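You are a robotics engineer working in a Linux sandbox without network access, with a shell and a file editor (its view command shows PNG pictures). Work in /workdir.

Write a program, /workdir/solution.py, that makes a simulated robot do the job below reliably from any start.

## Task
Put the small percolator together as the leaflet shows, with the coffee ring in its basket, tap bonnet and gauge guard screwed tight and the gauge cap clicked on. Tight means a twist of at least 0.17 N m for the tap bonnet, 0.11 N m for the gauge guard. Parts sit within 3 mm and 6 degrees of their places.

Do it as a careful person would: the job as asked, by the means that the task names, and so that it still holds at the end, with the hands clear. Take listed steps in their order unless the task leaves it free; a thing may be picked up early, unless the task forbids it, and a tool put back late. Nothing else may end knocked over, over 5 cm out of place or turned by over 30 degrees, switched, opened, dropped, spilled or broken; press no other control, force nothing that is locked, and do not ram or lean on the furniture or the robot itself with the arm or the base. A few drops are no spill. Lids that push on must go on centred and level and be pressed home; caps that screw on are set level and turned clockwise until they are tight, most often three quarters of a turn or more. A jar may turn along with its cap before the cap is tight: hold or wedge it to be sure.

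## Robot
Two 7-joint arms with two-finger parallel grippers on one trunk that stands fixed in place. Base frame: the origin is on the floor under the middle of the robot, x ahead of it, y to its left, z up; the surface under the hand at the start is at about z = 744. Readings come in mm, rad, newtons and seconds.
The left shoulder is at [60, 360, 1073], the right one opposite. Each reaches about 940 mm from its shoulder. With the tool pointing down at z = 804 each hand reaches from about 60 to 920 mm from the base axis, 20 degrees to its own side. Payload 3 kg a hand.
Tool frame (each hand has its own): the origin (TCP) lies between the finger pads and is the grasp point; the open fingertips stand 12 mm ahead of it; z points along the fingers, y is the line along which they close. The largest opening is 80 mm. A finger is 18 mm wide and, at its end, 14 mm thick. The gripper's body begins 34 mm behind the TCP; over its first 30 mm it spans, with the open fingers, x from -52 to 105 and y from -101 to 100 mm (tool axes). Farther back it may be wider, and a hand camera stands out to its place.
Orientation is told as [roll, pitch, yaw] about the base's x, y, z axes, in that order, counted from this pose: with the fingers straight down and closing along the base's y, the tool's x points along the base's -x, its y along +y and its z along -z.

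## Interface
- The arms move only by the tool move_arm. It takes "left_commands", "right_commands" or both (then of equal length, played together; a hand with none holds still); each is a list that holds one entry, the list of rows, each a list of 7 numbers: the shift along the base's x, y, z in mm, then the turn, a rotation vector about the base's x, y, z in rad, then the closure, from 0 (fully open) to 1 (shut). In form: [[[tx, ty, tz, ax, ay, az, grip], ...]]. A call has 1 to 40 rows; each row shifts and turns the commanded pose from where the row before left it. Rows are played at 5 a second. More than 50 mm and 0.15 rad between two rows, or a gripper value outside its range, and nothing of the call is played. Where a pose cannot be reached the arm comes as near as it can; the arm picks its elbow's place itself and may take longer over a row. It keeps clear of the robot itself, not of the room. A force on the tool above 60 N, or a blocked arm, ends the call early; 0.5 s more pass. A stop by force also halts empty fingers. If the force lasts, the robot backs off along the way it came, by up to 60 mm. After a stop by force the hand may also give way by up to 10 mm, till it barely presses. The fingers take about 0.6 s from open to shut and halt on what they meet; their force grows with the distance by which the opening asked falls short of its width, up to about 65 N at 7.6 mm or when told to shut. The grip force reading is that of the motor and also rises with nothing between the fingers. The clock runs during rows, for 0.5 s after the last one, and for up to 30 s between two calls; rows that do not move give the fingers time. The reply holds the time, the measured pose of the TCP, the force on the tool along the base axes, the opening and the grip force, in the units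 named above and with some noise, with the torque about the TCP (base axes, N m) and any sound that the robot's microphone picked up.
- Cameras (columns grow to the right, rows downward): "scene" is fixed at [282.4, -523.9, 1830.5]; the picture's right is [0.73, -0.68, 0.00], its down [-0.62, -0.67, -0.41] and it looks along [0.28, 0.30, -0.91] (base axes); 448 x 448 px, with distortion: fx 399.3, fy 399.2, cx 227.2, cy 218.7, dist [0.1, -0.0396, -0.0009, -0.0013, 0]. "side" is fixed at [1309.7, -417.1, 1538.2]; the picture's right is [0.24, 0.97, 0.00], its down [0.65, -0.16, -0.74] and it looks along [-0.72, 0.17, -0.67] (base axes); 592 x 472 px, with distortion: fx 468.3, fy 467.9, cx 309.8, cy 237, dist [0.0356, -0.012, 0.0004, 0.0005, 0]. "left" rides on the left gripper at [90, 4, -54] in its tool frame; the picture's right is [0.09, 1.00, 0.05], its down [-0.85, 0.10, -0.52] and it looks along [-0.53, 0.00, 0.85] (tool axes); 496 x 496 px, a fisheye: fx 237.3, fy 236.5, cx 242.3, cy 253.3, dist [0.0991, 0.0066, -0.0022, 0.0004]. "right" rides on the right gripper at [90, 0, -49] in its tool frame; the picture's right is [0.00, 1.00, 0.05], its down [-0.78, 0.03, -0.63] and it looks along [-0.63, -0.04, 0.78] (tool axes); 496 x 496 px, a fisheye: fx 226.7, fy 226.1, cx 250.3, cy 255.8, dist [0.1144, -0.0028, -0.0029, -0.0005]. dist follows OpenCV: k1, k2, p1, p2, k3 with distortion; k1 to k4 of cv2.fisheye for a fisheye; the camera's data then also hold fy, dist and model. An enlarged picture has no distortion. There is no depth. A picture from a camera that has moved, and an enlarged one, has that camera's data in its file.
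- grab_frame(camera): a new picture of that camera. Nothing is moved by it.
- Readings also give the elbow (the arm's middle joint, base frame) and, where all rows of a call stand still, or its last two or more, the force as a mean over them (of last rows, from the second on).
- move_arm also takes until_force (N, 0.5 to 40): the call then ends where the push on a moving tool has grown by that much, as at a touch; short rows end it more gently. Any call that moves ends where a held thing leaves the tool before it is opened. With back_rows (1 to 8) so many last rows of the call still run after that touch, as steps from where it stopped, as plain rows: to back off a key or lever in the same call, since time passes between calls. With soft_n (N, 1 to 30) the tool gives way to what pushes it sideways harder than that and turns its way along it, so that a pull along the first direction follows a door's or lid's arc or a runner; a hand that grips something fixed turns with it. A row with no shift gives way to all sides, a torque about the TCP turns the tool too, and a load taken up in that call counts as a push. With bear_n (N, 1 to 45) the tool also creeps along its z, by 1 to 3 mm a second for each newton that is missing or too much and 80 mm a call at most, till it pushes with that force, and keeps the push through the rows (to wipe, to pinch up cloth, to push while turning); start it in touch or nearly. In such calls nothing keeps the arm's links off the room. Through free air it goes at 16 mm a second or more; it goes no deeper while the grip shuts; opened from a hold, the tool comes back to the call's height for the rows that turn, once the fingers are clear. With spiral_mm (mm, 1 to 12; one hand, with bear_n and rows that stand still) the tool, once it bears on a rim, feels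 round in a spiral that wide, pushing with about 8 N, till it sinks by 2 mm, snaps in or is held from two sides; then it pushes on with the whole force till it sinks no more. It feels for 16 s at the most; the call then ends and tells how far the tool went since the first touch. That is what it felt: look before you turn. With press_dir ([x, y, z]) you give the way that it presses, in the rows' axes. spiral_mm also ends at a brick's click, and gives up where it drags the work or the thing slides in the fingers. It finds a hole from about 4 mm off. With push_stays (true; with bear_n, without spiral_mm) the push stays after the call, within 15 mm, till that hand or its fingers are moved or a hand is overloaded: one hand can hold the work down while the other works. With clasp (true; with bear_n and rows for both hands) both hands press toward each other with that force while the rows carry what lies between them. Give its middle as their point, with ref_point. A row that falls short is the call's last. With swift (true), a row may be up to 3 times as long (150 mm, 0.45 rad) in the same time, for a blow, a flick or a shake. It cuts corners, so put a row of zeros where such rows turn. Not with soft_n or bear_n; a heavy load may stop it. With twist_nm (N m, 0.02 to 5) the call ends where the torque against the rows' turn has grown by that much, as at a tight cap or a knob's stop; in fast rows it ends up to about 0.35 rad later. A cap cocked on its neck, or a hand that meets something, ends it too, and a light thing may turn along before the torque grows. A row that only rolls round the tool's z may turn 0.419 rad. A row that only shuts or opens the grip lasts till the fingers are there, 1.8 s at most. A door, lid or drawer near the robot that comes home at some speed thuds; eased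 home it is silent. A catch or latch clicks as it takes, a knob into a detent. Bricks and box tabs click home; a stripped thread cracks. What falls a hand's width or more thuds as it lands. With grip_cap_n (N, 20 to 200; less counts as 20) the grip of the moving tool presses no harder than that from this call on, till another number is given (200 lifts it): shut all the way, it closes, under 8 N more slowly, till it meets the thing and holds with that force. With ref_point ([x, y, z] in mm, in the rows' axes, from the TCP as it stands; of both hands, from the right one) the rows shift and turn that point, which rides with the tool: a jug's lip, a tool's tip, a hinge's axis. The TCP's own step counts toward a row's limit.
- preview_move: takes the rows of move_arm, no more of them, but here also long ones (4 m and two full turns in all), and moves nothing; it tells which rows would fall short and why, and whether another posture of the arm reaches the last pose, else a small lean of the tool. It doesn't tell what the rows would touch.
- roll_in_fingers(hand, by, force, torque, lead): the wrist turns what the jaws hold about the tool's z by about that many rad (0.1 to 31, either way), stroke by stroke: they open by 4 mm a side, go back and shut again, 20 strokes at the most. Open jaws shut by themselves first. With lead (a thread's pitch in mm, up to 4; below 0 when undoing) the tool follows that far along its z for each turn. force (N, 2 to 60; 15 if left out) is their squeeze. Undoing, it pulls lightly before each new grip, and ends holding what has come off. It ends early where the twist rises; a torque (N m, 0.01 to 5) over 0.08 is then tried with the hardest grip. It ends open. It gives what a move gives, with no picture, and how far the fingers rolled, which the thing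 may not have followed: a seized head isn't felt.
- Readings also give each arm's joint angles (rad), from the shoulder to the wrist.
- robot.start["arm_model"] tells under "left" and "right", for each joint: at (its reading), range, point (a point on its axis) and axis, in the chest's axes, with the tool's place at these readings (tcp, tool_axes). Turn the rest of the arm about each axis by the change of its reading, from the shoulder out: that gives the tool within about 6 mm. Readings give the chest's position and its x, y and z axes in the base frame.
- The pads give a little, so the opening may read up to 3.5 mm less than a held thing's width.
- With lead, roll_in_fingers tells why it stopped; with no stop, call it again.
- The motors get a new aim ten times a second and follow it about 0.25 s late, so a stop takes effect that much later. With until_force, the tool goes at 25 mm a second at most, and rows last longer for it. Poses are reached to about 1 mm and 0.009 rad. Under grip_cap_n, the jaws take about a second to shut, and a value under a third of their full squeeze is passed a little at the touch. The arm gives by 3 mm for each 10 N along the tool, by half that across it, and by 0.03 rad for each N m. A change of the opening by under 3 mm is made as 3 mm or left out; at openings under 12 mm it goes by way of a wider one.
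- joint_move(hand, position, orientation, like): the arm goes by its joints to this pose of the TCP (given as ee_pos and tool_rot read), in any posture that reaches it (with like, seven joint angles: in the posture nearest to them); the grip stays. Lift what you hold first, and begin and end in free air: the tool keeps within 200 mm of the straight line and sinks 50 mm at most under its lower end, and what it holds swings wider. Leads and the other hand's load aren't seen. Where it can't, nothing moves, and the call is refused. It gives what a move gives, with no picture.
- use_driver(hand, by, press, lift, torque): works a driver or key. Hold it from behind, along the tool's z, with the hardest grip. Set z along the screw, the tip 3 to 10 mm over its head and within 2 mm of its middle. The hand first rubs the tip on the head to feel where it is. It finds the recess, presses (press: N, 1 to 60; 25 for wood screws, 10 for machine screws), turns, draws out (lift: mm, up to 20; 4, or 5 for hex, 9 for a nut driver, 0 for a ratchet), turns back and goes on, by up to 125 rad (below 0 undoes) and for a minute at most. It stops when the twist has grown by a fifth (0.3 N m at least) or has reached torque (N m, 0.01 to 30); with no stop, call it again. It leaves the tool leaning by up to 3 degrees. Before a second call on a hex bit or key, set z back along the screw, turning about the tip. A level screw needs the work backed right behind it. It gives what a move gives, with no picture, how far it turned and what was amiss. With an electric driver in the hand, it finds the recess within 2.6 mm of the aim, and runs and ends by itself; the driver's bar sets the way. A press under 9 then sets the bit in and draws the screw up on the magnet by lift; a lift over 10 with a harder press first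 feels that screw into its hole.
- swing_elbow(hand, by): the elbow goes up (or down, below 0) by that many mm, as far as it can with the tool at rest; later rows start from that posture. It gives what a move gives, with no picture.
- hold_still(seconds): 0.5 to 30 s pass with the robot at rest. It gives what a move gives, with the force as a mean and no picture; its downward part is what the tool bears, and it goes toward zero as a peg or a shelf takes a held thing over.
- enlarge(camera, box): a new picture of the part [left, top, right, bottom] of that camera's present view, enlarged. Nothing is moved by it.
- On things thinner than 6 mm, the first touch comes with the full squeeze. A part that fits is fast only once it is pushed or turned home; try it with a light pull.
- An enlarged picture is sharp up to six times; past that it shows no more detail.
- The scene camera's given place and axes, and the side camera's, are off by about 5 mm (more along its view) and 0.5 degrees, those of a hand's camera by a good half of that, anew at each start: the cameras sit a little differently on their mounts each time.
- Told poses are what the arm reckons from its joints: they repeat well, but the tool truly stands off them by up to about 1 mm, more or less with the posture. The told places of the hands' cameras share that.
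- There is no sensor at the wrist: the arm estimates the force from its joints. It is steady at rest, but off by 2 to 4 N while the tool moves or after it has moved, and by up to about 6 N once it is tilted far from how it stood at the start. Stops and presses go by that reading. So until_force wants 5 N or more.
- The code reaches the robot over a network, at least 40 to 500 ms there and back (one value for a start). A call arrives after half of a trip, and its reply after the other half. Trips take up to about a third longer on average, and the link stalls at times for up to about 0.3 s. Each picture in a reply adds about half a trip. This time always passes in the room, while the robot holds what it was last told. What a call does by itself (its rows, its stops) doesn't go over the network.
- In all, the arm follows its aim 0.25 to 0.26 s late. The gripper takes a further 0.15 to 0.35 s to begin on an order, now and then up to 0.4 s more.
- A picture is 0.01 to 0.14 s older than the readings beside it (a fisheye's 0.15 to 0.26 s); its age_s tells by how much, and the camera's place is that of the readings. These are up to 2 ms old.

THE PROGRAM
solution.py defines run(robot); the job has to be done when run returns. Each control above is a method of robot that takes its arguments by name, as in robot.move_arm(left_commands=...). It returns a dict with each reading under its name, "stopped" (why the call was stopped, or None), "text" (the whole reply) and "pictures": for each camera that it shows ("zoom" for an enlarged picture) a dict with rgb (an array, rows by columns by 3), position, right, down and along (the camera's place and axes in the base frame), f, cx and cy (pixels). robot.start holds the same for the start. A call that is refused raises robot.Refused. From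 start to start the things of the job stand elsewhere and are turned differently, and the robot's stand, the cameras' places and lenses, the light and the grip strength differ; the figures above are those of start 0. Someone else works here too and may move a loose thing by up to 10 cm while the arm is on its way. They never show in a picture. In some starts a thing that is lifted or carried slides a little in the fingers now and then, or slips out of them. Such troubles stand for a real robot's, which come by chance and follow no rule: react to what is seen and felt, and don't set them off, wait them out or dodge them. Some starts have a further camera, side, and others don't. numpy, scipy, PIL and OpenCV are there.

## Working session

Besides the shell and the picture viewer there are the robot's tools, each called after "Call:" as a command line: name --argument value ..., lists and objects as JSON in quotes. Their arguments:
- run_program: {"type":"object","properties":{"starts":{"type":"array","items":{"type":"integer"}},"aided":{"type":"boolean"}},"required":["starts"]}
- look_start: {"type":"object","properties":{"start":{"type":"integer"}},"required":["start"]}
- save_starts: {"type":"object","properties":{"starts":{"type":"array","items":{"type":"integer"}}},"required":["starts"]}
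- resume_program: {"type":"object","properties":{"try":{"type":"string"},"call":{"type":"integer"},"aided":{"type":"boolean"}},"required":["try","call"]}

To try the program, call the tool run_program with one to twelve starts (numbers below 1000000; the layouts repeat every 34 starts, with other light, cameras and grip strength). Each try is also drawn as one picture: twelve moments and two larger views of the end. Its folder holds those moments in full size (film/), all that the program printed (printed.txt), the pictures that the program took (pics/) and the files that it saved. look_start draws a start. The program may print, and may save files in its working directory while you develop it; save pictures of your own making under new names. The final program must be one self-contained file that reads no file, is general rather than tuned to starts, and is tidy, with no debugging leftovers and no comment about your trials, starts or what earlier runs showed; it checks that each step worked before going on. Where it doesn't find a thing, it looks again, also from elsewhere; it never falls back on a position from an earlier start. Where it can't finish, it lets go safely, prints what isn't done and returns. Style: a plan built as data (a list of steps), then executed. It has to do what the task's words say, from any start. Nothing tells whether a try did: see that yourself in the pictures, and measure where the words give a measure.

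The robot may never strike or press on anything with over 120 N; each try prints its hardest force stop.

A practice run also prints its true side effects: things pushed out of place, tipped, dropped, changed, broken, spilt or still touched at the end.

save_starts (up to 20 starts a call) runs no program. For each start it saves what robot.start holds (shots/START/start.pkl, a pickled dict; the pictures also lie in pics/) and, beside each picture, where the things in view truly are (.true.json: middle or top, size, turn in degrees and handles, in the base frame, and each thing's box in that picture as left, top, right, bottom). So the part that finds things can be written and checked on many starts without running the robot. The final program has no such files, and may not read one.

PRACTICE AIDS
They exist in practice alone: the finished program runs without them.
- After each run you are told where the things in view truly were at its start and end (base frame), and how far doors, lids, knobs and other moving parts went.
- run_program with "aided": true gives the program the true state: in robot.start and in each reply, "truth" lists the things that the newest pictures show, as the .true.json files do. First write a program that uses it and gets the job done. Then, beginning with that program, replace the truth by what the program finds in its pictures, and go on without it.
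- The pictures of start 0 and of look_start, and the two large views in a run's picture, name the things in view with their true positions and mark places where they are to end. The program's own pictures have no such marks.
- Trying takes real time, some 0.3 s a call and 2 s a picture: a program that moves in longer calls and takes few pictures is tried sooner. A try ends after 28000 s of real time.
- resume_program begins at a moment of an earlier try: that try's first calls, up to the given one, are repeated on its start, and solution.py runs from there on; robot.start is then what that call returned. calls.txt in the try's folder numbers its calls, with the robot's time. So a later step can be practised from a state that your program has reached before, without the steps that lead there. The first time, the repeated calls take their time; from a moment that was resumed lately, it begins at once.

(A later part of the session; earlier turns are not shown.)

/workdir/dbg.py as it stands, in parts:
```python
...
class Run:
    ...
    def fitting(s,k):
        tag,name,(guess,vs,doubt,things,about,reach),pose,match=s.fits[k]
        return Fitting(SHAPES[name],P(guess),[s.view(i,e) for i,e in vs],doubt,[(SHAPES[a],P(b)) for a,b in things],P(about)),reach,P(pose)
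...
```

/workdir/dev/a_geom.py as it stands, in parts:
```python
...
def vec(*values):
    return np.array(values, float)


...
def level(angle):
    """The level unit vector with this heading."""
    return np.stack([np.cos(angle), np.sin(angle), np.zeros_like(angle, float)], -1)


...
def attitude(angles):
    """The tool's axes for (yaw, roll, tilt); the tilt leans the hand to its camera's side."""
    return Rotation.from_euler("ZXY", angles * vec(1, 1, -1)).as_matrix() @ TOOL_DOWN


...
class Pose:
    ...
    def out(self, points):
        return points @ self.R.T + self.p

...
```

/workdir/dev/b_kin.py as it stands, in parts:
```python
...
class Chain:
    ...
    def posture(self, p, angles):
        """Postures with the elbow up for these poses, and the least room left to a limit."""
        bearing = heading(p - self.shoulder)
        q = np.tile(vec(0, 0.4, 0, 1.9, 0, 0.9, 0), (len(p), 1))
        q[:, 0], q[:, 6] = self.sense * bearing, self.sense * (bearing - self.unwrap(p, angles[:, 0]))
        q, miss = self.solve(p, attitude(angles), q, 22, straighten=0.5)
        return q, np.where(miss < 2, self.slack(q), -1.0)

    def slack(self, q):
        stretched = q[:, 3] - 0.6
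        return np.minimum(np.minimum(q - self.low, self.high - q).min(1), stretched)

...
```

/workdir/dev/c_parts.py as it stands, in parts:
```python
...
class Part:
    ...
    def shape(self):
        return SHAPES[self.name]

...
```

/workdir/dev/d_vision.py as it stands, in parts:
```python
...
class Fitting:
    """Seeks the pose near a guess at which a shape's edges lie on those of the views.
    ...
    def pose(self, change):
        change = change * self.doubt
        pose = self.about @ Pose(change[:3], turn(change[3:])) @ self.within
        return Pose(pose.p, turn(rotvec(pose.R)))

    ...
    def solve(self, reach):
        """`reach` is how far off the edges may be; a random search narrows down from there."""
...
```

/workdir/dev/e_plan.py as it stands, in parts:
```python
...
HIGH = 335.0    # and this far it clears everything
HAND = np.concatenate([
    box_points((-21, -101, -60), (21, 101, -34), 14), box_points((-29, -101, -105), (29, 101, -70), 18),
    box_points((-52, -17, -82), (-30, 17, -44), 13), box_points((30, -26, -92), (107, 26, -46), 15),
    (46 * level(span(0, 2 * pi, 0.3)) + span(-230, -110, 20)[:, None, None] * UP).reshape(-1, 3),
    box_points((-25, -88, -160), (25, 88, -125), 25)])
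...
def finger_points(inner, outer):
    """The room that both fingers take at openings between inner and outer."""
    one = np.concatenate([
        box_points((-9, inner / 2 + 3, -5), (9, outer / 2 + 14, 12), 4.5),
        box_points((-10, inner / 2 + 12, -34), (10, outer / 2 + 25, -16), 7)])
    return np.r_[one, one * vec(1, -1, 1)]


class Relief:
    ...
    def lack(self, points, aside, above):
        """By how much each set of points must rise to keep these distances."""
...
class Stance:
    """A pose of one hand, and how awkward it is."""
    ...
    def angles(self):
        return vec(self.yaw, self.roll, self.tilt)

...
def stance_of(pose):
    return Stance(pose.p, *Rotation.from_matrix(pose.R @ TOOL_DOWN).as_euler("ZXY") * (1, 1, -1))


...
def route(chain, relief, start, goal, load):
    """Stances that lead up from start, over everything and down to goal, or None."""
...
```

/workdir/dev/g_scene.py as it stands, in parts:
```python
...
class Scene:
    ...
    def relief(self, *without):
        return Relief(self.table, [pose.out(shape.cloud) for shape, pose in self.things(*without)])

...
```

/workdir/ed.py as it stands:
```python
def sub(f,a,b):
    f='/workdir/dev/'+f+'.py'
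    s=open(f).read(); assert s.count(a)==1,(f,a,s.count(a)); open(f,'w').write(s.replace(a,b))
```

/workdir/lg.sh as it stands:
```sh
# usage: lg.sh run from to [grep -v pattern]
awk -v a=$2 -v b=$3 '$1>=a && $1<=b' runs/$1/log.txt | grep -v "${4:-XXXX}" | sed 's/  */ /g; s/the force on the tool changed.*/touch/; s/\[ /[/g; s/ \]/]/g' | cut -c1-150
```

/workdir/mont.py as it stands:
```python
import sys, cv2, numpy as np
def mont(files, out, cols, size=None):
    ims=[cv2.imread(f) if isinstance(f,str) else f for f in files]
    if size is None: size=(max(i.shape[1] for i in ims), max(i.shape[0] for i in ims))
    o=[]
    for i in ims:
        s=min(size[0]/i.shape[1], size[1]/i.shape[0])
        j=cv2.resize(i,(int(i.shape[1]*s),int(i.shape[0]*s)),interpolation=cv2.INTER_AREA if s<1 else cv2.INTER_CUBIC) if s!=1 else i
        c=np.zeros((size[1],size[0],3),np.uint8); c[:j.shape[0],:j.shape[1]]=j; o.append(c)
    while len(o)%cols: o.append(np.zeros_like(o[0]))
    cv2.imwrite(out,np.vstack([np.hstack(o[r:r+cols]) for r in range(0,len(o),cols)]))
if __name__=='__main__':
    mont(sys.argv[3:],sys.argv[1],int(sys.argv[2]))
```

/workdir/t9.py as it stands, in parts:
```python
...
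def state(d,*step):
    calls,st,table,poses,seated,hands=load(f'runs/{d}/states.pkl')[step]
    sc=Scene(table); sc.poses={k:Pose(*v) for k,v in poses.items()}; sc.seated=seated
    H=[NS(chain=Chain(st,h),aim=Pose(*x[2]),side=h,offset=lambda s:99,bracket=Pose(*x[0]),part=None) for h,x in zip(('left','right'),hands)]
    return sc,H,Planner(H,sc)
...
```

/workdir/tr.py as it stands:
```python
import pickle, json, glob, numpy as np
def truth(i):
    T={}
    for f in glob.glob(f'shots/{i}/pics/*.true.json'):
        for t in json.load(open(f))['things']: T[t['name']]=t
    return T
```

```bash
cd /workdir && sh lg.sh 058_start138 55 149 "refine\|suspect\|tray\|examine" | cut -c1-200 | head -60; tail -8 runs/058_start138/calls.txt | cut -c1-250; cat dev/f_arm.py
```

```text
 55 71 DROPPED pump stem [750. 190.5 1142.] ([882.0, 222.0, 748.0], 96)
 55 71 TROUBLE test drop
 56 72 FIND pump stem [750. 190.5 1142.] 180.0
 56 72 travel left [816.96 257.46 970.12] [45. 0. 0.]
 62 75 travel left [670.86 111.36 1070.12] [45. 0. 0.]
 77 80 travel left [607.56 228.67 970.12] [-15. 0. 0.]
 83 91 TROUBLE neither hand can bring the pump stem to its place
 84 95 FIND pump stem [820.18 265.11 756.1] 180.0
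 84 95 travel left [836.96 260.61 970.12] [-15. 0. 0.]
 90 98 TROUBLE neither hand can bring the pump stem to its place
 91 103 FIND pump stem [820.89 266.8 753.75] 180.0
 91 103 travel left [837.67 262.31 970.12] [-15. 0. 0.]
 98 104 TROUBLE neither hand can bring the pump stem to its place
 99 109 FIND pump stem [820.37 267.08 754.41] 180.0
 99 109 travel left [837.15 262.58 970.12] [-15. 0. 0.]
 105 110 TROUBLE neither hand can bring the pump stem to its place
 106 114 FIND pump stem [820.75 266.81 753.87] 180.0
 106 114 travel left [837.53 262.31 970.12] [-15. 0. 0.]
 113 115 TROUBLE neither hand can bring the pump stem to its place
 114 120 FIND pump stem [821.88 265.4 758.57] 180.0
 114 120 travel left [838.66 260.9 970.12] [-15. 0. 0.]
 120 121 TROUBLE neither hand can bring the pump stem to its place
 121 125 FIND pump stem [820.59 266.98 754.47] 180.0
 121 125 travel left [837.37 262.48 970.12] [-15. 0. 0.]
 128 126 travel left [597.1 326.86 1070.12] [-15. 0. 0.]
 132 132 TROUBLE neither hand can bring the pump stem to its place
 132 132 FIND pump stem [819.38 265.67 756.76] 180.0
 132 132 travel left [836.16 261.18 970.12] [-15. 0. 0.]
 138 138 TROUBLE neither hand can bring the pump stem to its place
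 139 142 FIND pump stem [820.52 266.98 754.17] 180.0
 139 142 travel left [837.3 262.49 970.12] [-15. 0. 0.]
 146 143 TROUBLE neither hand can bring the pump stem to its place
 147 148 FAILED pump stem neither hand can bring the pump stem to its place ([882.0, 222.0, 748.0], 96)
 148 149 STEP fit seat cup
 148 149 plan left direct [-30. 0. 22.] [-30. 0. 22.] 7.51
 149 151 TROUBLE the left hand has no free way
 149 151 plan left direct [-30. 0. 22.] [-30. 0. 22.] 7.51
 149 151 TROUBLE the left hand has no free way
 149 151 plan left direct [-30. 0. 22.] [-30. 0. 22.] 7.51
 149 151 TROUBLE the left hand has no free way
 149 151 plan left direct [-30. 0. 22.] [-30. 0. 22.] 7.51
 149 151 TROUBLE the left hand has no free way
 149 151 plan left direct [-30. 0. 22.] [-30. 0. 22.] 7.51
 149 151 TROUBLE the left hand has no free way
 149 151 plan left direct [-30. 0. 22.] [-30. 0. 22.] 7.51
 149 151 TROUBLE the left hand has no free way
 149 151 plan left direct [-30. 0. 22.] [-30. 0. 22.] 7.51
 149 151 TROUBLE the left hand has no free way
 149 151 plan left direct [-30. 0. 22.] [-30. 0. 22.] 7.51
 149 151 TROUBLE the left hand has no free way
 149 151 plan left direct [-30. 0. 22.] [-30. 0. 22.] 7.51
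 149 151 TROUBLE the left hand has no free way
 149 151 plan left direct [-30. 0. 22.] [-30. 0. 22.] 7.51
 149 151 TROUBLE the left hand has no free way
 149 151 FAILED seat cup the left hand has no free way ([484.0, 443.0, 758.0], 0)
 149 151 STEP fit gauge guard
 149 151 plan right direct [60. 0. 15.] [60. -0. 15.] 5.68
143 144.0 s enlarge
144 144.9 s enlarge
145 145.1 s enlarge
146 145.3 s enlarge
147 147.5 s move_arm
148 149.0 s move_arm
149 151.1 s move_arm
150 167.2 s move_arm
# ---------------------------------------------------------------- the hands

LIGHT_GRIP, GRIP, FIRM_GRIP, TOUCH = 20, 25, 55, 6.5  # N
GIVE = 0.58  # the arm gives by so many mm for each N


class Arm:
    def __init__(self, robot, side):
        self.robot, self.side, self.reply = robot, side, robot.start
        self.chain, self.aim, self.settled = Chain(robot.start, side), self.pose, True
        self.closure, self.clicked = 1 - min(self.gap, WIDEST) / WIDEST, False

    def reading(self, name):
        return np.array(self.reply[f"{self.side}_{name}"], float)

    @property
    def pose(self):
        axes = Rotation.from_euler("xyz", self.reading("tool_rot")).as_matrix() @ TOOL_DOWN
        return Pose(self.reading("ee_pos"), axes)

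    @property
    def stance(self):
        return stance_of(self.aim)

    @property
    def joints(self):
        return self.reading("joint angles")[None]

    @property
    def gap(self):
        return float(self.reading("finger_gap"))

    def offset(self, stance):
        """How far the hand is from being right over or under this stance, turns counted in."""
        return norm((stance.p - self.aim.p)[:2]) + 100 * norm((stance.pose.R - self.aim.R).ravel())

    def ask(self, control, **arguments):
        try:
            reply = getattr(self.robot, control)(**arguments)
        except self.robot.Refused as refusal:
            raise Trouble(f"{control} was refused: {refusal}") from None
        self.clicked |= bool(re.search("heard:.*(snap|click)", reply["text"]))
        return reply

    def act(self, control, **arguments):
        self.reply, self.settled = self.ask(control, **arguments), False
        D.acted(self, control, arguments)  #D

    def play(self, poses, **options):
        """Goes through the poses, a row each; tells why it stopped early, or None."""
        for first in range(0, len(poses), 40):
            chunk = poses[first:first + 40]
            rows = [[*map(float, b.p - a.p), *map(float, rotvec(b.R @ a.R.T)), self.closure]
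                    for a, b in zip([self.aim] + chunk, chunk)]
            self.act("move_arm", **{f"{self.side}_commands": [rows]}, **options)
            now, moved = self.pose, norm(chunk[-1].p - self.aim.p) > 5
            miss, free = norm(now.p - chunk[-1].p), moved and norm(self.reading("ft_force")) < TOUCH
            # Rows add up, so the aim is drawn to where the hand comes to rest in free air.
            self.aim = now if self.reply["stopped"] or miss > 15 else between(chunk[-1], now, free * np.clip(miss / 4, 0.35, 1))
            if self.reply["stopped"]:
                return self.reply["stopped"]
        return None

    def go(self, goal, step=35, **options):
        return self.play(line(self.aim, goal, step), **options)

    def shift(self, shift, step=35, **options):
        return self.go(self.aim.shifted(shift), step, **options)

    def follow(self, stances):
        """Travels along a route, and raises the elbow whenever it has sunk aside."""
        poses = [self.aim]
        for stance in stances:
            poses += line(poses[-1], stance.pose, 42)
        poses = poses[1:]
        while poses:
            if len(poses) > 4 and abs(self.joints[0, 2]) > 0.3:
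                self.act("swing_elbow", hand=self.side, by=150)
            q, count = self.joints, 0
            while count < len(poses) and (count < 4 or abs(q[0, 2]) < 0.55):
                q, _ = self.chain.solve(poses[count].p[None], poses[count].R[None], q, 3)
                count += 1
            stop = self.play(poses[:count])
            if stop or norm(self.pose.p - poses[count - 1].p) > 10:
                raise Trouble(f"the {self.side} arm was held up on its way ({stop})")
            poses = poses[count:]

    def repose(self, stance):
        """Goes by the joints to the usual posture for an upright stance."""
        like = self.chain.posture(stance.p[None], stance.angles[None])[0][0]
        self.act("joint_move", hand=self.side, position=stance.p.tolist(), orientation=[0, 0, float(stance.yaw)], like=like.tolist())
        D.log("  REPOSED", self.side, self.joints, self.pose.p - stance.p)  #D
        self.aim = self.pose

    def bear(self, force, **options):
        """Presses straight down with this force."""
        self.play([self.aim] * 9, bear_n=min(force, 45), press_dir=[0, 0, -1], **options)
        if not self.reply["stopped"]:
            self.aim = self.aim.shifted((self.pose.p[2] - GIVE * self.reading("ft_force")[2] - self.aim.p[2]) * UP)
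            if force > 45:
                self.shift(GIVE * (45 - force) * UP, 1)

    def open(self, gap):
        self.closure = 1 - min(gap, WIDEST) / WIDEST
        self.play([self.aim])

    def shut(self, force, then=()):
        self.closure = 1.0
        self.play([self.aim, *then], grip_cap_n=max(force, LIGHT_GRIP))


class Hand(Arm):
    """An arm with its camera, and the part that it holds with that part's pose in the tool's frame."""

    def __init__(self, robot, side):
        super().__init__(robot, side)
        self.lens = View(robot.start["pictures"][side])
        self.bracket, self.mount = self.pose.inverse() @ self.lens.camera, ORIGIN
        self.part = self.held = self.first_view = None

    def shoot(self, control, name, **arguments):
        if not self.settled:
            time.sleep(0.25)  # a picture is that much older than its readings
            self.settled = True
        view = View(self.ask(control, camera=self.side, **arguments)["pictures"][name], self.mount)
        view.tool = view.camera @ (self.bracket @ self.mount).inverse()
        view.covers = [(hand_shape(round(self.gap)), view.tool)]
        D.shot(self, view)  #D
        return view

    def frame(self):
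        return self.shoot("grab_frame", self.side)

    def zoom(self, points, margin=8):
        """An enlarged view of these points and so many mm around them."""
        points = (self.pose @ self.bracket @ self.mount).into(points)
        pixels = self.lens.project(self.lens.camera.out(points))
        margin *= self.lens.focal[0] / norm(points.mean(0))
        middle = (pixels.min(0) + pixels.max(0)) / 2
        half = np.maximum(pixels.max(0) - middle + margin, 30)
        low, high = (middle - half).clip(10, self.lens.size - 70), (middle + half).clip(70, self.lens.size - 10)
        return self.shoot("enlarge", "zoom", box=[int(edge) for edge in (*low, *high)])

    def calibrate(self):
        if self.gap < WIDEST - 1:
            self.open(WIDEST)
        corners = vec(*[(x, y, z) for x in (-12, 14) for y, z in ((36, 16), (58, 16), (40, -34), (72, -34))])
        views = [self.zoom(self.pose.out(corners * (1, sign, 1)), 0) for sign in (1, -1)]
        for view in views:
            view.covers = []
        mount, match = find_mount(views, views[0].tool, round(self.gap))
        D.log("mount", self.side, match, mount.p, np.degrees(rotvec(mount.R)))  #D
        if match > SEEN:
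            self.mount = self.mount @ mount
        return match > SEEN

    def past_part(self, view):
        """The view with the held part blocking it."""
        view = copy(view)
        view.covers = view.covers + [(self.part.shape, view.tool @ self.held)]
        return view

    def feel(self):
        if not max(EMPTY, self.part.width - 7) < self.gap < self.part.width + 3:
            raise Trouble(f"the {self.part.name} is not between the fingers")

    def refit(self, things, slide, view=None):
        """Finds anew how the held part lies in the fingers; it may have slid by so much along its axis."""
        self.feel()
        part = self.part
        view = view or self.zoom((self.pose @ self.held).out(part.shape.cloud))
        tool, pose, spin = view.tool, view.tool @ self.held, 0.1 * (part.shape.spins > 1)
        about = pose @ upright(pose.into(tool.p)[2] * UP, heading(tool.R[:, 1] @ pose.R) - pi / 2)
        shape = part.shape
        if part.soft:
            pose, shapes = Pose(pose.p, about.R), [shape.squeezed(share) for share in span(0.48, 0.88, 0.04)]
            shape = max(shapes, key=lambda one: Fitting(one, pose, [view], (0.4, 0.6, 0.3, 0.01, 0.01, 0), things, about).solve(1).match)
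        fit = Fitting(shape, pose, [view], (1.2, 0.6, slide, 0.012, 0.03, spin), things, about).solve(3)
        if fit.sight < 0.3:
            return
        if fit.match < SURE:
            slid = best_of(Fitting(shape, pose, [view], (5, 1.5, 6, 0.08, 0.25, 4 * spin), things, about).solve(reach)
                           for reach in (6, 0.5 * shape.size))
            fit = slid if slid.match > max(fit.match + 0.06, 0.42) else fit
        D.fit("held", part.name, fit, pose, tool)  #D
        if fit.match < FAINT:
            raise Trouble(f"the {part.name} is not seen in the fingers")
        self.held = tool.inverse() @ fit.pose

    def trails(self, part, left, things):
        """Whether the part that was let go at this pose has come along."""
        poses = self.pose @ self.held, left
        view = self.zoom(np.concatenate([pose.out(part.shape.cloud) for pose in poses]))
        came, stayed = (Fitting(part.shape, pose, [view], (3, 3, 1.2, 0.04, 0.04, 0), things).solve(6) for pose in poses)
        D.fit("trails %.2f" % stayed.match, part.name, came, poses[0])  #D
        return came.sight > 0.3 and came.match > max(0.45, stayed.match + 0.1)
```

```bash
cd /workdir && cat dev/b_kin.py; cat t9.py; cat dev/z_debug.py | head -58 | cut -c1-260
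```

```text
# ---------------------------------------------------------------- kinematics

class Chain:
    """One arm's joints; all methods work on many postures at once."""

    def __init__(self, start, side):
        model, axes = start["arm_model"][side], np.array(start["chest axes"])
        chest = Pose(np.array(start["chest position"]), axes.T)
        self.at = np.array(model["at"])
        self.low, self.high = np.array(model["range"]).T
        self.points = chest.out(np.array(model["point"]))
        self.axes = unit(np.array(model["axis"]) @ axes)
        tool_axes = Rotation.from_matrix(np.array(model["tool_axes"]).T).as_matrix()
        self.tool = chest @ Pose(np.array(model["tcp"]), tool_axes)
        self.shoulder = self.points[0]
        self.sense = np.sign(self.axes[0, 2])

    def forward(self, q):
        """The tool's place and axes, and each joint's point and axis."""
        R, shift = np.tile(np.eye(3), (len(q), 1, 1)), np.zeros((len(q), 3))
        points, axes = [], []
        for point, axis, angle in zip(self.points, self.axes, (q - self.at).T):
            points.append(R @ point + shift)
            axes.append(R @ axis)
            K = np.cross(np.eye(3), axis)
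            R = R @ (np.eye(3) + np.multiply.outer(np.sin(angle), K)
                     + np.multiply.outer(1 - np.cos(angle), K @ K))
            shift = points[-1] - R @ point
        return R @ self.tool.p + shift, R @ self.tool.R, np.stack(points, 1), np.stack(axes, 1)

    def solve(self, p, R, q, rounds, straighten=0.0):
        """Postures for the poses, by least steps from q, and by how many mm each misses."""
        for _ in range(rounds):
            at, axes_now, points, axes = self.forward(q)
            error = np.c_[(p - at) / 300, rotvec(R @ axes_now.transpose(0, 2, 1))]
            miss = 300 * norm(error)
            error *= np.minimum(1, 120 / (miss + 1e-9))[:, None]
            Jt = np.concatenate([np.cross(axes, at[:, None] - points) / 300, axes], 2)
            J = Jt.transpose(0, 2, 1)
            pull = -straighten * q * (np.arange(7) == 2)
            step = np.linalg.solve(J @ Jt + 2e-3 * np.eye(6), (error - apply(J, pull))[..., None])
            q = np.clip(q + pull + (Jt @ step)[..., 0], self.low, self.high)
        return q, miss

    def unwrap(self, p, yaw):
        """The yaw among its equals that the last joint can take at p."""
        middle = heading(p - self.shoulder) - self.sense * (self.low[6] + self.high[6]) / 2
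        return middle + wrap(yaw - middle)

    def posture(self, p, angles):
        """Postures with the elbow up for these poses, and the least room left to a limit."""
        bearing = heading(p - self.shoulder)
        q = np.tile(vec(0, 0.4, 0, 1.9, 0, 0.9, 0), (len(p), 1))
        q[:, 0], q[:, 6] = self.sense * bearing, self.sense * (bearing - self.unwrap(p, angles[:, 0]))
        q, miss = self.solve(p, attitude(angles), q, 22, straighten=0.5)
        return q, np.where(miss < 2, self.slack(q), -1.0)

    def slack(self, q):
        stretched = q[:, 3] - 0.6
        return np.minimum(np.minimum(q - self.low, self.high - q).min(1), stretched)

    def balls(self, q):
        """The middles and radii of balls that fill the wrist, the forearm and the elbow."""
        _, _, points, axes = self.forward(q)
        wrist, across = points[:, 5], axes[:, 5]
        back = axes[:, 4] * np.sign(np.sum(axes[:, 4] * (points[:, 3] - wrist), 1))[:, None]
        return [(points[:, 3], 70)] + [(wrist + along * back + aside * across, radius) for along, aside, radius in (
            (0, 0, 55), (0, 75, 52), (0, -75, 52), (75, 80, 38), (75, -80, 38), (140, 60, 40),
            (140, -60, 40), (220, 0, 60), (300, 0, 62), (380, 0, 62))]

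    def underside(self, q):
        rim = np.r_[[-UP], 0.8 * level(np.arange(6) * pi / 3) - 0.6 * UP]
        return np.concatenate([centre[:, None] + radius * rim for centre, radius in self.balls(q)], 1)


from dbg import *
from types import SimpleNamespace as NS
def state(d,*step):
    calls,st,table,poses,seated,hands=load(f'runs/{d}/states.pkl')[step]
    sc=Scene(table); sc.poses={k:Pose(*v) for k,v in poses.items()}; sc.seated=seated
    H=[NS(chain=Chain(st,h),aim=Pose(*x[2]),side=h,offset=lambda s:99,bracket=Pose(*x[0]),part=None) for h,x in zip(('left','right'),hands)]
    return sc,H,Planner(H,sc)
if __name__=='__main__':
    sc,H,PL=state('040_start22','fit','tap spring'); s=PARTS['tap spring']
    for m in PL.options(s,sc.poses[s.name],True):
        print(m.hand.side,np.degrees(m.take.angles),m.take.cost,[(round(np.degrees(p.yaw)),round(p.cost,1),round((p.pose@m.held).p[2]-sc.table-90,1)) for p in PL.puts(m.hand,s,m.held,PL.room(s))])
    m=next(PL.options(s,sc.poses[s.name],True))
    for k in range(8):
        held=m.held@Pose(RANDOM.normal(0,.4,3),turn(RANDOM.normal(0,.006,3)))
        ps=PL.puts(m.hand,s,held,PL.room(s))
        print([(round(np.degrees(p.yaw)),round(p.cost,1),round((p.pose@held).p[2]-sc.table-90,1),m.hand.chain.posture(p.p[None],p.angles[None])[1]) for p in ps])


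import pickle, traceback
np.set_printoptions(suppress=True)
TRUE = {"pump stem": "pump stem", "stem spring": "stem spring", "basket": "coffee basket", "coffee ring": "coffee filter ring",
        "spreader plate": "spreader plate", "lid": "percolator lid", "seat cup": "tap seat cup", "tap spring": "tap spring",
        "bonnet": "tap bonnet", "gauge guard": "gauge guard", "sight tube": "sight tube", "gauge cap": "gauge cap"}
def world_of(T):
    W = {}
    for n, m in TRUE.items():
        if m in T:
            t = T[m]
            R = turn(rad(t["yaw"]) * UP) @ turn(vec(0, rad(t["tilt"]) * (t["tilt"] > 25), 0))
            W[n] = Pose(vec(*t["centre"]) - R[:, 2] * t["size"][2] / 2, R)
    if "small percolator" in T:
        t = T["small percolator"]; a = rad(t["yaw"])
        W["percolator"] = upright((t["centre"][0] - 28.5 * sin(a), t["centre"][1] + 28.5 * cos(a), t["foot_top_z"][0]), a - pi / 2)
    for n in TRAYS:
        if n in T: W[n] = upright((*T[n]["centre"][:2], T[n]["foot_top_z"][0]), rad(T[n]["yaw"] + 90))
    return W
def flat(p): return None if p is None else (p.p, p.R)
class Debug:
    def __init__(s): s.lines, s.T, s.time, s.calls, s.views, s.fits, s.last, s.raw = [], {}, 0.0, 0, {}, [], None, {}
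    def wrap(s, robot):
        s.states = {}
        class Proxy:
            start, Refused = robot.start, robot.Refused
            def __getattr__(_, name):
                def call(**k):
                    r = getattr(robot, name)(**k); s.calls += 1; s.last = r
                    s.time = r.get("time", s.time)
                    if r.get("pictures"): s.T.update({t["name"]: t for t in r.get("truth") or []})
                    return r
                return call
        s.T.update({t["name"]: t for t in robot.start.get("truth") or []})
        return Proxy()
    def log(s, *a):
        line = "%4d %4.0f " % (s.calls, s.time) + " ".join(str(np.round(x, 2)) if isinstance(x, (np.ndarray, float)) else str(x) for x in a)
        with open("log.txt", "a") as f: f.write(" ".join(line.split("\n")) + "\n")
    def dump(s, job, step):
        st = {k: v for k, v in job.robot.start.items() if k in ("arm_model", "chest axes", "chest position")}
        st["pictures"] = {h.side: {k: v for k, v in job.robot.start["pictures"][h.side].items() if k != "rgb"} for h in job.hands}
        sc = job.scene
        s.states[step[:2]] = (s.calls, st, sc.table, {k: flat(v) for k, v in sc.poses.items()}, list(sc.seated),
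                              [(flat(h.bracket), flat(h.mount), flat(h.aim), h.closure, {k: v for k, v in h.reply.items() if k.startswith(h.side) or k == "stopped"}) for h in job.hands])
    def acted(s, arm, control, k):
        r = arm.reply; heard = [l for l in r["text"].split("\n") if l.startswith("heard")]
        if r["stopped"] or heard: s.log("   >", control, str(r["stopped"])[:300], *heard)
    def shot(s, hand, view):
        pic = list(s.last["pictures"].values())[0]; view.id = s.calls
        s.views[view.id] = ({k: v for k, v in pic.items() if k != "rgb"}, flat(hand.mount), round(hand.gap), flat(view.tool), s.last.get("truth"), len(s.views) + 1)
    def fit(s, tag, name, fit, guess, tool=None, at=None):
        W = world_of(s.T); at = SHAPES[name].height / 2 * UP if at is None else at
        R = np.eye(3) if tool is None else turn(stance_of(tool).yaw * UP)
        err = "err %s" % np.round((fit.pose.out(at) - W[name].out(at)) @ R, 1) if name in W else ""
        s.log("   ", tag, name, "m %.2f s %.2f" % (fit.match, fit.sight), "d", np.round((fit.pose.out(at) - guess.out(at)) @ R, 1), "lean %.1f" % np.degrees(fit.pose.lean), err, "#%d" % len(s.fits))
        s.fits.append((tag, name, s.raw.get(id(fit), (None, None))[1], flat(fit.pose), fit.match)); s.raw.clear()
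    def truly(s, part):
```

```bash
cd /workdir && cp -r dev dev_old9 && cat dbg.py lib.py t49.py | cut -c1-240; cat > t50.py <<'E'
from t9 import *
sc,H,PL=state('058_start138','fit','gauge guard')
h=H[0]; s=stance_of(h.aim)
print(s.p, np.degrees(s.angles), h.chain.posture(s.p[None], s.angles[None]))
b=Stance(vec(*(h.chain.shoulder + 400 * level(.85))[:2], sc.table + HIGH), .85)
w=route(h.chain, sc.relief(), s, b, finger_points(80,80)); print(w and len(w))
E
export OMP_NUM_THREADS=1 OPENBLAS_NUM_THREADS=1; python3 t50.py
```

```text
from lib import *
def P(f): return None if f is None else Pose(*f)
class Run:
    def __init__(s,d):
        s.d=d if d.startswith('runs') else glob.glob(f'runs/{d}')[0]
        s.views,s.fits=load(s.d+'/debug.pkl')
        num=lambda g:int(os.path.basename(g).split('_')[0])
        s.files=sorted([g for g in glob.glob(s.d+'/pics/*.png') if num(g)],key=num)
    def view(s,i,extra=()):
        meta,mount,gap,tool,tr,n=s.views[i]
        f=s.files[n-1]
        v=View({**meta,'rgb':cv2.imread(f)[:,:,::-1].copy()},P(mount),[(hand_shape(gap),P(tool))]+[(SHAPES[a],P(b)) for a,b in extra])
        v.tool,v.gap,v.truth=P(tool),gap,world_of(tr) if tr else {}
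        return v
    def fitting(s,k):
        tag,name,(guess,vs,doubt,things,about,reach),pose,match=s.fits[k]
        return Fitting(SHAPES[name],P(guess),[s.view(i,e) for i,e in vs],doubt,[(SHAPES[a],P(b)) for a,b in things],P(about)),reach,P(pose)
    def pic(s,k,crop=25,pose=None,which=-1,bare=False):
        F,reach,p=s.fitting(k); v=F.views[which]
        im=draw(v,[] if bare else [(F.shape,pose or p)],1,F.things,crop).copy()
        cv2.putText(im,f'#{k} {s.fits[k][0]} {s.fits[k][4]:.2f}',(3,14),0,.5,(0,255,255),1); return im
if __name__=='__main__':
    ims=[]; crop=int(os.environ.get('CROP',40)); size=int(os.environ.get('SIZE',330))
    for a in sys.argv[1:]:
        d,ks=a.split(':'); r=Run(d)
        ims+=[r.pic(int(k.rstrip('b')),crop,bare=k.endswith('b')) for k in ks.split(',')]
    mont(ims,'v/dbg.png',min(len(ims),int(os.environ.get('COLS',4))),(size,size))
import pickle,glob,time,sys,json,os
from mont import mont
from tr import truth
for f in os.environ.get('PARTS','a_geom b_kin c_shapes c_things c_parts d_vision d_hand e_plan g_scene h_planner').split():
    exec(compile(open(f'dev/{f}.py').read(),f'dev/{f}.py','exec'))
class _D:
    def __getattr__(s,n): return lambda *a,**k: None
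D=_D()
np.set_printoptions(suppress=True,precision=2,linewidth=200)
def load(f): return pickle.load(open(f,'rb'))
TRUE = {"pump stem": "pump stem", "stem spring": "stem spring", "basket": "coffee basket", "coffee ring": "coffee filter ring",
        "spreader plate": "spreader plate", "lid": "percolator lid", "seat cup": "tap seat cup", "tap spring": "tap spring",
        "bonnet": "tap bonnet", "gauge guard": "gauge guard", "sight tube": "sight tube", "gauge cap": "gauge cap"}
def world_of(T):
    if isinstance(T,list): T={t['name']:t for t in T}
    W = {}
    for n, m in TRUE.items():
        if m in T:
            t = T[m]
            R = turn(rad(t["yaw"]) * UP) @ turn(vec(0, rad(t["tilt"]), 0))
            W[n] = Pose(vec(*t["centre"]) - R[:, 2] * t["size"][2] / 2, R)
    if "small percolator" in T:
        t = T["small percolator"]; a = rad(t["yaw"])
        W["percolator"] = upright((t["centre"][0] - 28.5 * sin(a), t["centre"][1] + 28.5 * cos(a), t["foot_top_z"][0]), a - pi / 2)
    for n in ("basket tray", "lid tray"):
        if n in T:
            W[n] = upright((*T[n]["centre"][:2], T[n]["foot_top_z"][0]), rad(T[n]["yaw"]+90))
    if "percolator leaflet" in T:
        t = T["percolator leaflet"]; a = rad(t["yaw"] + 90)
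        W["leaflet"] = upright(vec(*t["centre"][:2], t["foot_top_z"][0]) - 96 * level(a), a)
    return W
def draw(view,items,s=1,things=(),crop=None,gamma=.75):
    im=cv2.resize((255*(view.rgb[:,:,::-1]/255.)**gamma).astype(np.uint8),None,fx=s,fy=s,interpolation=cv2.INTER_CUBIC); U=[]
    for shape,pose in items:
        p,t,_=edges_in_sight(shape,pose,view,things)
        if not len(p): continue
        m=view.match(pose.out(p)[None],(t@pose.R.T)[None],.3*view.scale(pose.p))[0]
        for u,k in zip(view.project(pose.out(p)),m):
            cv2.circle(im,tuple(int(v) for v in np.rint(((u+.5)*s-.5)*8)),int(6*max(1,s*.7)),(0,255,0) if k>.35 else (255,0,255),-1,cv2.LINE_AA,3); U.append(u*s)
    if crop and U:
        U=np.array(U); c=(U.min(0)+U.max(0))/2; h=(U.max(0)-U.min(0)).max()/2+crop*s; a=np.maximum(c-h,0).astype(int); b=(c+h).astype(int); im=im[a[1]:b[1],a[0]:b[0]]
    return im
def cont(view):
    return cv2.cvtColor((255*norm(view.contours)).astype(np.uint8),cv2.COLOR_GRAY2BGR)
def toolpose(st,h): return Pose(np.array(st[h+'_ee_pos'],float),Rotation.from_euler('xyz',st[h+'_tool_rot']).as_matrix()@TOOL_DOWN)
def survey(i):
    D=load(f'runs/010_start{i}/survey.pkl'); V={}
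    for h in ('left','right'):
        m,q=find_mount([View(D[f'{h}_fin{s}'][0]) for s in (1,-1)],toolpose(D[h+'_0'][1],h),80.)
        for k,(c,st) in D.items():
            if k.startswith(h): V[k]=View(c,m,[(hand_shape(80.),toolpose(st,h))])
        V[h]=(m,q)
    return V
SURVEYS=[0,1,4,9,12,13,14,16,21,27,29,31]
def closeups():
    out=[]
    for i in (8,28,6,14):
        D=load(f'runs/015_start{i}/views.pkl'); M={}
        for h in ('left','right'):
            M[h],q=find_mount([View(D[f'{h}_fin{s}'][0]) for s in (1,-1)],toolpose(D[h+'_0'][1],h),80.)
        for k,(c,st,T,h) in D.items():
            if k.endswith(':z'):
                cov=[(hand_shape(80.),toolpose(st,h))]; f=D.get(k[:-1]+'f')
                out.append((i,k.split(':')[1],View(c,M[h],cov),f and View(f[0],M[h],cov),world_of(T)))
    return out
def others(W,*n): return [(SHAPES[k],p) for k,p in W.items() if k not in n]
def spinfit(shape,pose,V,doubt,th,reach):
    d=list(doubt); 
    if shape.spins>1 and pose.lean<.5: d[5]=.5
    return max((Fitting(shape,pose@upright((0,0,0),k*2*pi/shape.spins),V,d,th).solve(reach) for k in range(shape.spins)),key=lambda f:f.match)
def world(n): return {k:Pose(*v) for k,v in load('worlds.pkl')[n].items()}
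def topdown(sc,mark=None,half=260):
    m=sc.relief().maps[0]-sc.table; im=cv2.applyColorMap((np.sqrt(m.clip(0)/270)*255).clip(0,255).astype(np.uint8),cv2.COLORMAP_TURBO)
    c=((sc.poses[mark].p[:2]-Relief.CORNER)/2).astype(int); cv2.circle(im,(int(c[1]),int(c[0])),9,(255,255,255),1); h=half//2
    return im[c[0]-h:c[0]+h,c[1]-h:c[1]+h][::-1,::-1].copy()
from t9 import *
for run,name,c0,c1 in [('055_start116','pump stem',112,190),('056_start124','basket',128,300),('056_start125','pump stem',64,150),('056_start126','pump stem',64,150),('056_start126','seat cup',173,370),('056_start123','coffee ring',160,225)
    r=Run(run); sc,H,PL=state(run,'fit',name); V=[]
    for i in sorted(r.views):
        if c0<=i<=c1:
            t=next((t for t in r.views[i][4] or [] if t['name']==TRUE[name]),None)
            if t:
                v=r.view(i); c=vec(*t['centre']); s=v.scale(c)
                if s<2.6 and v.shows(c+circle(SHAPES[name].radius,0)).mean()>.7: V.append((s,i,v,c,t['tilt']))
    V.sort(key=lambda x:-x[0]); a=V[0]; b=next((x for x in V if norm(x[2].eye-a[2].eye)>60),None)
    if not b: print(run,'one view'); continue
    t=time.time(); f=sc.perched(name,[a[2],b[2]],a[3]+(40,30,0),140)
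    print(run,name,'scales %.1f %.1f'%(a[0],b[0]),'m %.2f s %.2f c %.2f'%(f.match,f.sight,f.colour),f.pose.out(SHAPES[name].middle)-a[3],'lean %.0f/%d'%(np.degrees(f.pose.lean),a[4]),'%.0fs'%(time.time()-t))
[ 837.49  262.32 1050.42] [-14.8    0.12   0.12] (array([[ 0.13,  1.02, -0.  ,  0.54, -0.  ,  1.58, -0.13]]), array([-0.06]))
None
```

```bash
cd /workdir && cat dev/d_vision.py dev/c_parts.py
```

```text
# ---------------------------------------------------------------- vision

RANDOM = np.random.default_rng(0)
FAINT, LIKELY, SEEN, SURE = 0.3, 0.35, 0.48, 0.6  # grades of how well a picture bears out a shape


class View:
    """A picture with its camera; `covers` are the (shape, pose) pairs that block its sight."""

    def __init__(self, picture, mount=ORIGIN, covers=()):
        axes = np.c_[picture["right"], picture["down"], picture["along"]]
        self.camera = Pose(np.array(picture["position"], float), Rotation.from_matrix(axes).as_matrix()) @ mount
        self.eye, self.rgb, self.covers = self.camera.p, picture["rgb"], list(covers)
        self.focal, self.centre = vec(picture["f"], picture.get("fy", picture["f"])), vec(picture["cx"], picture["cy"])
        self.fisheye, self.dist = picture.get("model") == "fisheye", picture.get("dist")
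        self.size, self.fields, self.tool = np.array(self.rgb.shape[1::-1]), {}, None

    def project(self, points):
        x, y, z = np.moveaxis(self.camera.into(points).astype(np.float32), -1, 0)
        if self.fisheye:
            r = np.hypot(x, y) + 1e-6
            angle = np.arctan2(r, z).clip(0, 1.4)
            scale = angle * np.polyval(np.float32([*self.dist[::-1], 1]), angle * angle) / r
        else:
            scale = 1 / z.clip(1)
            if self.dist is not None:
                square = ((x * x + y * y) * scale * scale).clip(0, 1)
                scale *= 1 + square * (float(self.dist[0]) + square * float(self.dist[1]))
        return np.stack([x * scale, y * scale], -1) * np.float32(self.focal) + np.float32(self.centre)

    def shows(self, points, things=()):
        """Which points lie in the picture and behind none of the covers and things."""
        shown = (np.abs(self.project(points) - self.size / 2) < self.size / 2 - 3).all(1)
        shown &= unit(points - self.eye) @ self.camera.axis > 0.5
        for shape, pose in self.covers + list(things):
            shown[shown] = ~shape.hides(pose.into(self.eye), pose.into(points[shown]))
        return shown

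    def scale(self, point):
        """Pixels to the mm at this point."""
        return self.focal[0] / max(norm(point - self.eye), 30)

    @cached_property
    def colours(self):
        """For each colour a map, from 0 to 1, of where it shows."""
        r, g, b = np.log(np.moveaxis(self.rgb, 2, 0) + np.float32(8))
        yellow, bright = (r + g) / 2 - b, self.rgb.max(2) / np.float32(np.percentile(self.rgb.max(2), 80) + 1)
        margins = {"blue": [b - r - 0.15], "warm": [r - b - 0.12], "red": [r - g - 0.34],
                   "gold": [yellow - 0.28, 0.55 - r + g], "black": [0.55 - bright, yellow + 0.25],
                   "grey": [0.25 - np.abs(yellow - 0.03), bright - 0.35]}
        return {colour: (0.5 + 5 * np.min(margin, 0)).clip(0, 1) for colour, margin in margins.items()}

    def colour(self, colour, points):
        return cv2.remap(self.colours[colour], self.project(points), None, cv2.INTER_LINEAR)

    @cached_property
    def contours(self):
        """At each edge pixel, the edge's direction as a doubled angle, weighted by its strength."""
        image = cv2.GaussianBlur(np.sqrt(self.rgb.astype(np.float32) + 6), (0, 0), 0.9)
        dx, dy = cv2.Scharr(image, -1, 1, 0), cv2.Scharr(image, -1, 0, 1)
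        doubled = np.sum((dx + 1j * dy) ** 2, 2)
        slope = np.sqrt(doubled)
        slope /= max(np.percentile(np.abs(slope[self.rgb.max(2) > 12]), 30), 0.5)
        edges = cv2.Canny(np.int16(30 * slope.real), np.int16(30 * slope.imag), 70, 130, L2gradient=True) > 0
        crisp = cv2.morphologyEx(np.abs(slope), cv2.MORPH_TOPHAT, np.ones((7, 7))) / 4.5
        doubled *= edges * crisp ** 3 / (1 + crisp ** 3) / (np.abs(doubled) + 1e-6)
        return np.dstack([doubled.real, doubled.imag]).astype(np.float32)

    def without(self, things):
        """The view with the edges of its covers and of these things wiped out."""
        view, kept = copy(self), np.ones(self.rgb.shape[:2], np.uint8)
        for shape, pose in self.covers + things:
            points, tangents, _ = edges_in_sight(shape, pose, self, ())
            ends = self.project(pose.out(np.stack([points - 3 * tangents, points + 3 * tangents], 1)))
            cv2.polylines(kept, list(np.rint(ends).astype(np.int32)), False, 0, 3)
        view.contours, view.fields = self.contours * kept[..., None], {}
        return view

    def field(self, blur):
        grade = round(2 * np.log2(np.clip(blur, 1, 20)))
        if grade not in self.fields:
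            blur = 2 ** (grade / 2)
            spread = cv2.GaussianBlur(self.contours, (0, 0), blur) * np.float32(2.6 * blur)
            self.fields[grade] = spread / np.maximum(np.hypot(spread[..., :1], spread[..., 1:]), 1)
        return self.fields[grade]

    def match(self, points, tangents, blur):
        """From -1 to 1: how well the picture's edges bear out each of these rows of edge points."""
        at = self.project(points)
        dx, dy = np.moveaxis(self.project(points + tangents) - at, -1, 0)
        seen = cv2.remap(self.field(blur), at, None, cv2.INTER_LINEAR)
        return (seen[..., 0] * (dy * dy - dx * dx) - 2 * seen[..., 1] * dx * dy) / (dx * dx + dy * dy + 1e-9)


@dataclass(frozen=True)
class Fit:
    pose: Pose
    match: float  # the share of the edges in sight that the pictures bear out
    sight: float  # the share of the edges that are in sight
    count: int = 0       # their number
    colour: float = 1.0  # less than 1 if the shape's colours do not show

    def likeness(self, weight):
        """The match, with this weight given to the colours."""
        return self.match * (1 - weight * (1 - self.colour))

    def evidence(self):
        """How sure it is that the thing is there; a match of few of its edges tells little."""
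        return self.likeness(0.35) * min(1, self.sight / 0.6)


def best_of(fits, weight=0.0):
    return max(fits, key=lambda fit: fit.likeness(weight), default=Fit(ORIGIN, 0.0, 0.0))


def edges_in_sight(shape, pose, view, things):
    points, tangents = shape.edges(pose.into(view.eye))
    shown = view.shows(pose.out(points), things)
    return points[shown], tangents[shown], shown.mean() if len(shown) else 0.0


class Fitting:
    """Seeks the pose near a guess at which a shape's edges lie on those of the views.

    `doubt` tells how far it may shift along and turn about each axis of the frame `about`.
    A change holds these six amounts as multiples of the doubt."""

    def __init__(self, shape, guess, views, doubt, things=(), about=None):
        self.shape, self.views, self.things, self.doubt = shape, views, things, np.array(doubt, float)
        self.about = about or Pose(guess.out(shape.middle))
        self.within = self.about.inverse() @ guess

    def pose(self, change):
        change = change * self.doubt
        pose = self.about @ Pose(change[:3], turn(change[3:])) @ self.within
        return Pose(pose.p, turn(rotvec(pose.R)))

    def gather(self, change):
        """Takes the edges in sight, and how far a change moves each of them across the picture."""
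        pose, self.edges, self.sight, self.count, effects = self.pose(change), [], 0.0, 0, []
        for view in self.views:
            points, tangents, share = edges_in_sight(self.shape, pose, view, self.things)
            if len(points) > 8:
                every, self.sight, self.count = ceil(len(points) / 200), max(self.sight, share), self.count + len(points)
                points, tangents = points[::every], tangents[::every]
                across = unit(np.cross(tangents, points - pose.into(view.eye)))
                self.edges.append((view, points, tangents, across, view.scale(pose.out(points).mean(0))))
                across = across @ pose.R.T @ self.about.R
                effects.append(np.c_[across, np.cross(self.about.into(pose.out(points)), across)] * self.doubt)
        self.effect = np.concatenate(effects) if effects else None
        return bool(effects)

    def matches(self, changes, blur):
        changes = changes * self.doubt
        R = self.about.R @ turn(changes[:, 3:])
        p, R = self.about.out(changes[:, :3]) + R @ self.within.p, (R @ self.within.R).transpose(0, 2, 1)
        return np.concatenate([view.match(p[:, None] + points @ R, tangents @ R, blur * scale)
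                               for view, points, tangents, _, scale in self.edges], 1)

    def polish(self, change):
        """Draws each edge to the nearest one in its picture."""
        pose, steps, weights, misses = self.pose(change), span(-3, 3, 0.5)[:, None], [], []
        for view, points, tangents, across, scale in self.edges:
            width = max(self.shape.rough, 1 / scale)
            seen = view.match(pose.out(points + width * steps[..., None] * across), tangents @ pose.R.T, width * scale / 2)
            seen = seen.clip(1e-3) ** 2 * np.exp(-steps ** 2 / 4)
            weights.append(0.15 * np.sqrt(seen.max(0)) / width ** 2)
            misses.append(width * np.sum(seen * steps, 0) / seen.sum(0))
        pull, hold = self.effect.T * np.concatenate(weights), 2 / (2 + change ** 2)
        return change + np.linalg.solve(pull @ self.effect + np.diag(hold), pull @ np.concatenate(misses) - hold * change)

    def coloured(self, pose):
        shares = [1.0]
        for colour, points in self.shape.spots:
            points, seen = pose.out(points), []
            for view in self.views:
                shown = view.shows(points + 13 * unit(view.eye - points), [*self.things, (self.shape, pose)])
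                seen += list(view.colour(colour, points[None])[0][shown])
            shares += [np.mean(seen) / 0.5] if len(seen) > 2 else []
        return min(shares)

    def solve(self, reach):
        """`reach` is how far off the edges may be; a random search narrows down from there."""
        best = np.zeros((1, 6))
        for stage, radius in enumerate(np.geomspace(reach, 0.4, 3 + ceil(2.2 * np.log(reach / 0.4)))):
            if stage % 3 == 0 and not self.gather(best[0]):
                return Fit(self.pose(best[0]), 0.0, 0.0)
            firmness = self.effect.T @ self.effect * 4 / len(self.effect) / radius ** 2 + np.eye(6) * reach / radius
            jumps = RANDOM.multivariate_normal(np.zeros(6), np.linalg.inv(firmness), 90 if stage else 300)
            parents = np.r_[best, np.zeros((1, 6))]
            changes = np.r_[parents, np.resize(parents, jumps.shape) + jumps]
            match = self.matches(changes, max(self.shape.rough, 0.35 * radius)).mean(1)
            best = changes[np.argsort(0.012 * np.log1p(changes ** 2).sum(1) - match)[:7]]
        change = best[0]
        for _ in range(5):
            change = self.polish(change)
        match = float(self.matches(change[None], self.shape.rough).mean())
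        return Fit(self.pose(change), match, self.sight, self.count, self.coloured(self.pose(change)))


def scan(shape, places, rests, views, blur, count):
    """The best few of all the poses made of one of the rests and one of the places, which may differ by rest."""
    grids = np.broadcast_to(places, (len(rests), *places.shape[-2:]))
    total = np.zeros(grids.shape[:2])
    for view in views:
        known = {}
        for row, rest, places in zip(total, rests, grids):
            middles = places + rest.out(shape.middle)
            eyes = (view.eye - middles) @ rest.R
            keys = np.rint(np.c_[5 * unit(eyes), 2 * np.log(norm(eyes))]) @ (1, 16, 256, 4096)
            for key in np.unique(keys):
                group = np.flatnonzero(keys == key)[:30000]
                if key not in known:
                    points, tangents = shape.edges(shape.middle + eyes[group].mean(0))
                    some = np.linspace(0, len(points) - 1, 48 * bool(len(points))).astype(int)
                    known[key] = points[some], tangents[some]
                points, tangents = known[key]
                if not len(points):
                    continue
                row[group] += view.match(places[group, None] + rest.out(points), tangents @ rest.R.T,
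                                         blur * view.scale(middles[group[0]])).mean(1)
                for colour, spots in shape.spots:
                    row[group] += view.colour(colour, places[group, None] + rest.out(spots)).mean(1).clip(0, 0.6)
    found = []
    for _ in range(min(count, total.size)):
        i, j = np.unravel_index(total.argmax(), total.shape)
        found.append(rests[i].shifted(grids[i, j]))
        for row, rest, places in zip(total, rests, grids):
            if np.trace(rest.R.T @ rests[i].R) > 2.4:
                row[norm(places - grids[i, j]) < max(4 * blur, 0.4 * shape.radius)] = -9
    return found


@dataclass(frozen=True)
class Part:
    """How a part is handled. Heights are those of its foot over the pot's foot."""
    name: str
    tray: int            # the tray at which it is sought first
    width: float         # its width between the fingers
    bite: float          # how far over its foot the fingertips hold it
    seat: np.ndarray     # its axis in the pot's frame
    onto: str            # the thing on which it is centred
    entry: float         # where it meets that thing
    inside: float        # once it is this low, it has found its way in
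    home: float          # where it ends
    drop: float = 2.0    # how far over its home it may be let go where the hand has no room
    thread: float = 0.0  # how far it sinks as it is screwed on
    push: bool = False   # it has to be pressed home
    click: bool = False  # and clicks then
    soft: bool = False   # it is of rubber: the fingers press it flat, and it slides home when twisted
    tippy: bool = False  # it lies on its side as readily as it stands
    aside: float = 0.0   # how far off its axis it is held
    slack: float = 2.8   # how far off its place it can be found when it is in
    flats: int = 0       # how many flats its wall has
    play: float = 16.0   # by how much the fingers open wider to take it

    @property
    def shape(self):
        return SHAPES[self.name]

    @property
    def rest(self):
        return self.home + self.thread


PARTS = {part.name: part for part in (
    Part("pump stem", 0, 10, 135, AXIS, POT, 72, 64.5, 62, drop=10),
    Part("stem spring", 0, 17.7, 3, AXIS, "pump stem", 211.7, 200, 133, drop=62, play=11),
    Part("basket", 0, 18, 36, AXIS, "pump stem", 211.7, 185, 149.5, drop=30),
    Part("coffee ring", 1, 34.5, 3.6, AXIS, "basket", 211.7, 216, 151, drop=66, aside=31.7, slack=9.5, flats=12, play=13),
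    Part("spreader plate", 0, 27, 6, AXIS, "basket", 211.7, 195, 192),
    Part("lid", 1, 32.6, 31, AXIS, POT, 223.2, 222.2, 217.5, push=True),
    Part("seat cup", 0, 8, 28, TAP, POT, 97.4, 95, 74, push=True, soft=True),
    Part("tap spring", 0, 14.8, 2.5, TAP, "seat cup", 111.8, 107, 90, drop=13, play=11),
    Part("bonnet", 0, 34.5, 11, TAP, POT, 111.8, 95.3, 89, thread=4.4, tippy=True),
    Part("gauge guard", 1, 21.7, 105, GAUGE, POT, 88.3, 87.9, 82.5, thread=4.5),
    Part("sight tube", 1, 13, 118, GAUGE, "gauge guard", 207.1, 110, 90.5, drop=12),
    Part("gauge cap", 1, 29.5, 7, GAUGE, "gauge guard", 217.1, 210.5, 199.5, push=True, click=True, slack=8))}
```

```bash
cd /workdir && python3 - <<'E'
from ed import sub
sub('e_plan','''    R, points = attitude(angles), np.r_[HAND, load]
''','''    R, points = attitude(angles), np.r_[HAND, load]
    # An arm that starts near a limit may take a few steps to leave it.
    least = np.minimum(chain.posture(start.p[None], first[None])[1].clip(-0.4) + 0.03 * np.arange(-1, count - 1), 0.02)
''')
sub('e_plan','''            if slack.min() < 0.02 or not lack.any():
                break
        if slack.min() >= 0.02 and not lack.any():''','''            if any(slack < least) or not lack.any():
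                break
        if all(slack >= least) and not lack.any():''')
E
export OMP_NUM_THREADS=1 OPENBLAS_NUM_THREADS=1; python3 t50.py
cat > t51.py <<'E'
from t9 import *
r=Run('058_start136')
for k in (151,155,166,168):
    F,reach,p=r.fitting(k)
    for tip,z in ((.08,4),(.12,4)):
        f=Fitting(F.shape,p,F.views,(4,4,z,tip,tip,0),F.things).solve(6)
        print(k,tip,'%.2f'%f.match,f.pose.out(F.shape.middle),np.degrees(f.pose.lean))
E
python3 t51.py; COLS=3 SIZE=330 CROP=60 python3 dbg.py 058_start136:151b,151,166b
```

```text
[ 837.49  262.32 1050.42] [-14.8    0.12   0.12] (array([[ 0.13,  1.02, -0.  ,  0.54, -0.  ,  1.58, -0.13]]), array([-0.06]))
23
151 0.08 0.58 [ 773.52 -155.86  776.  ] 6.930702928104317
151 0.12 0.60 [ 773.57 -155.86  775.92] 6.89040608773561
155 0.08 0.63 [ 775.53 -155.24  774.34] 6.88636284812725
155 0.12 0.64 [ 775.56 -155.23  774.39] 6.858148545372058
166 0.08 0.54 [ 774.2  -160.18  771.96] 5.593184556517136
166 0.12 0.54 [ 774.24 -160.15  771.93] 5.615789570429995
168 0.08 0.55 [ 774.26 -160.37  771.73] 5.602774699744175
168 0.12 0.56 [ 774.2  -160.25  771.94] 5.6865926107440545
```

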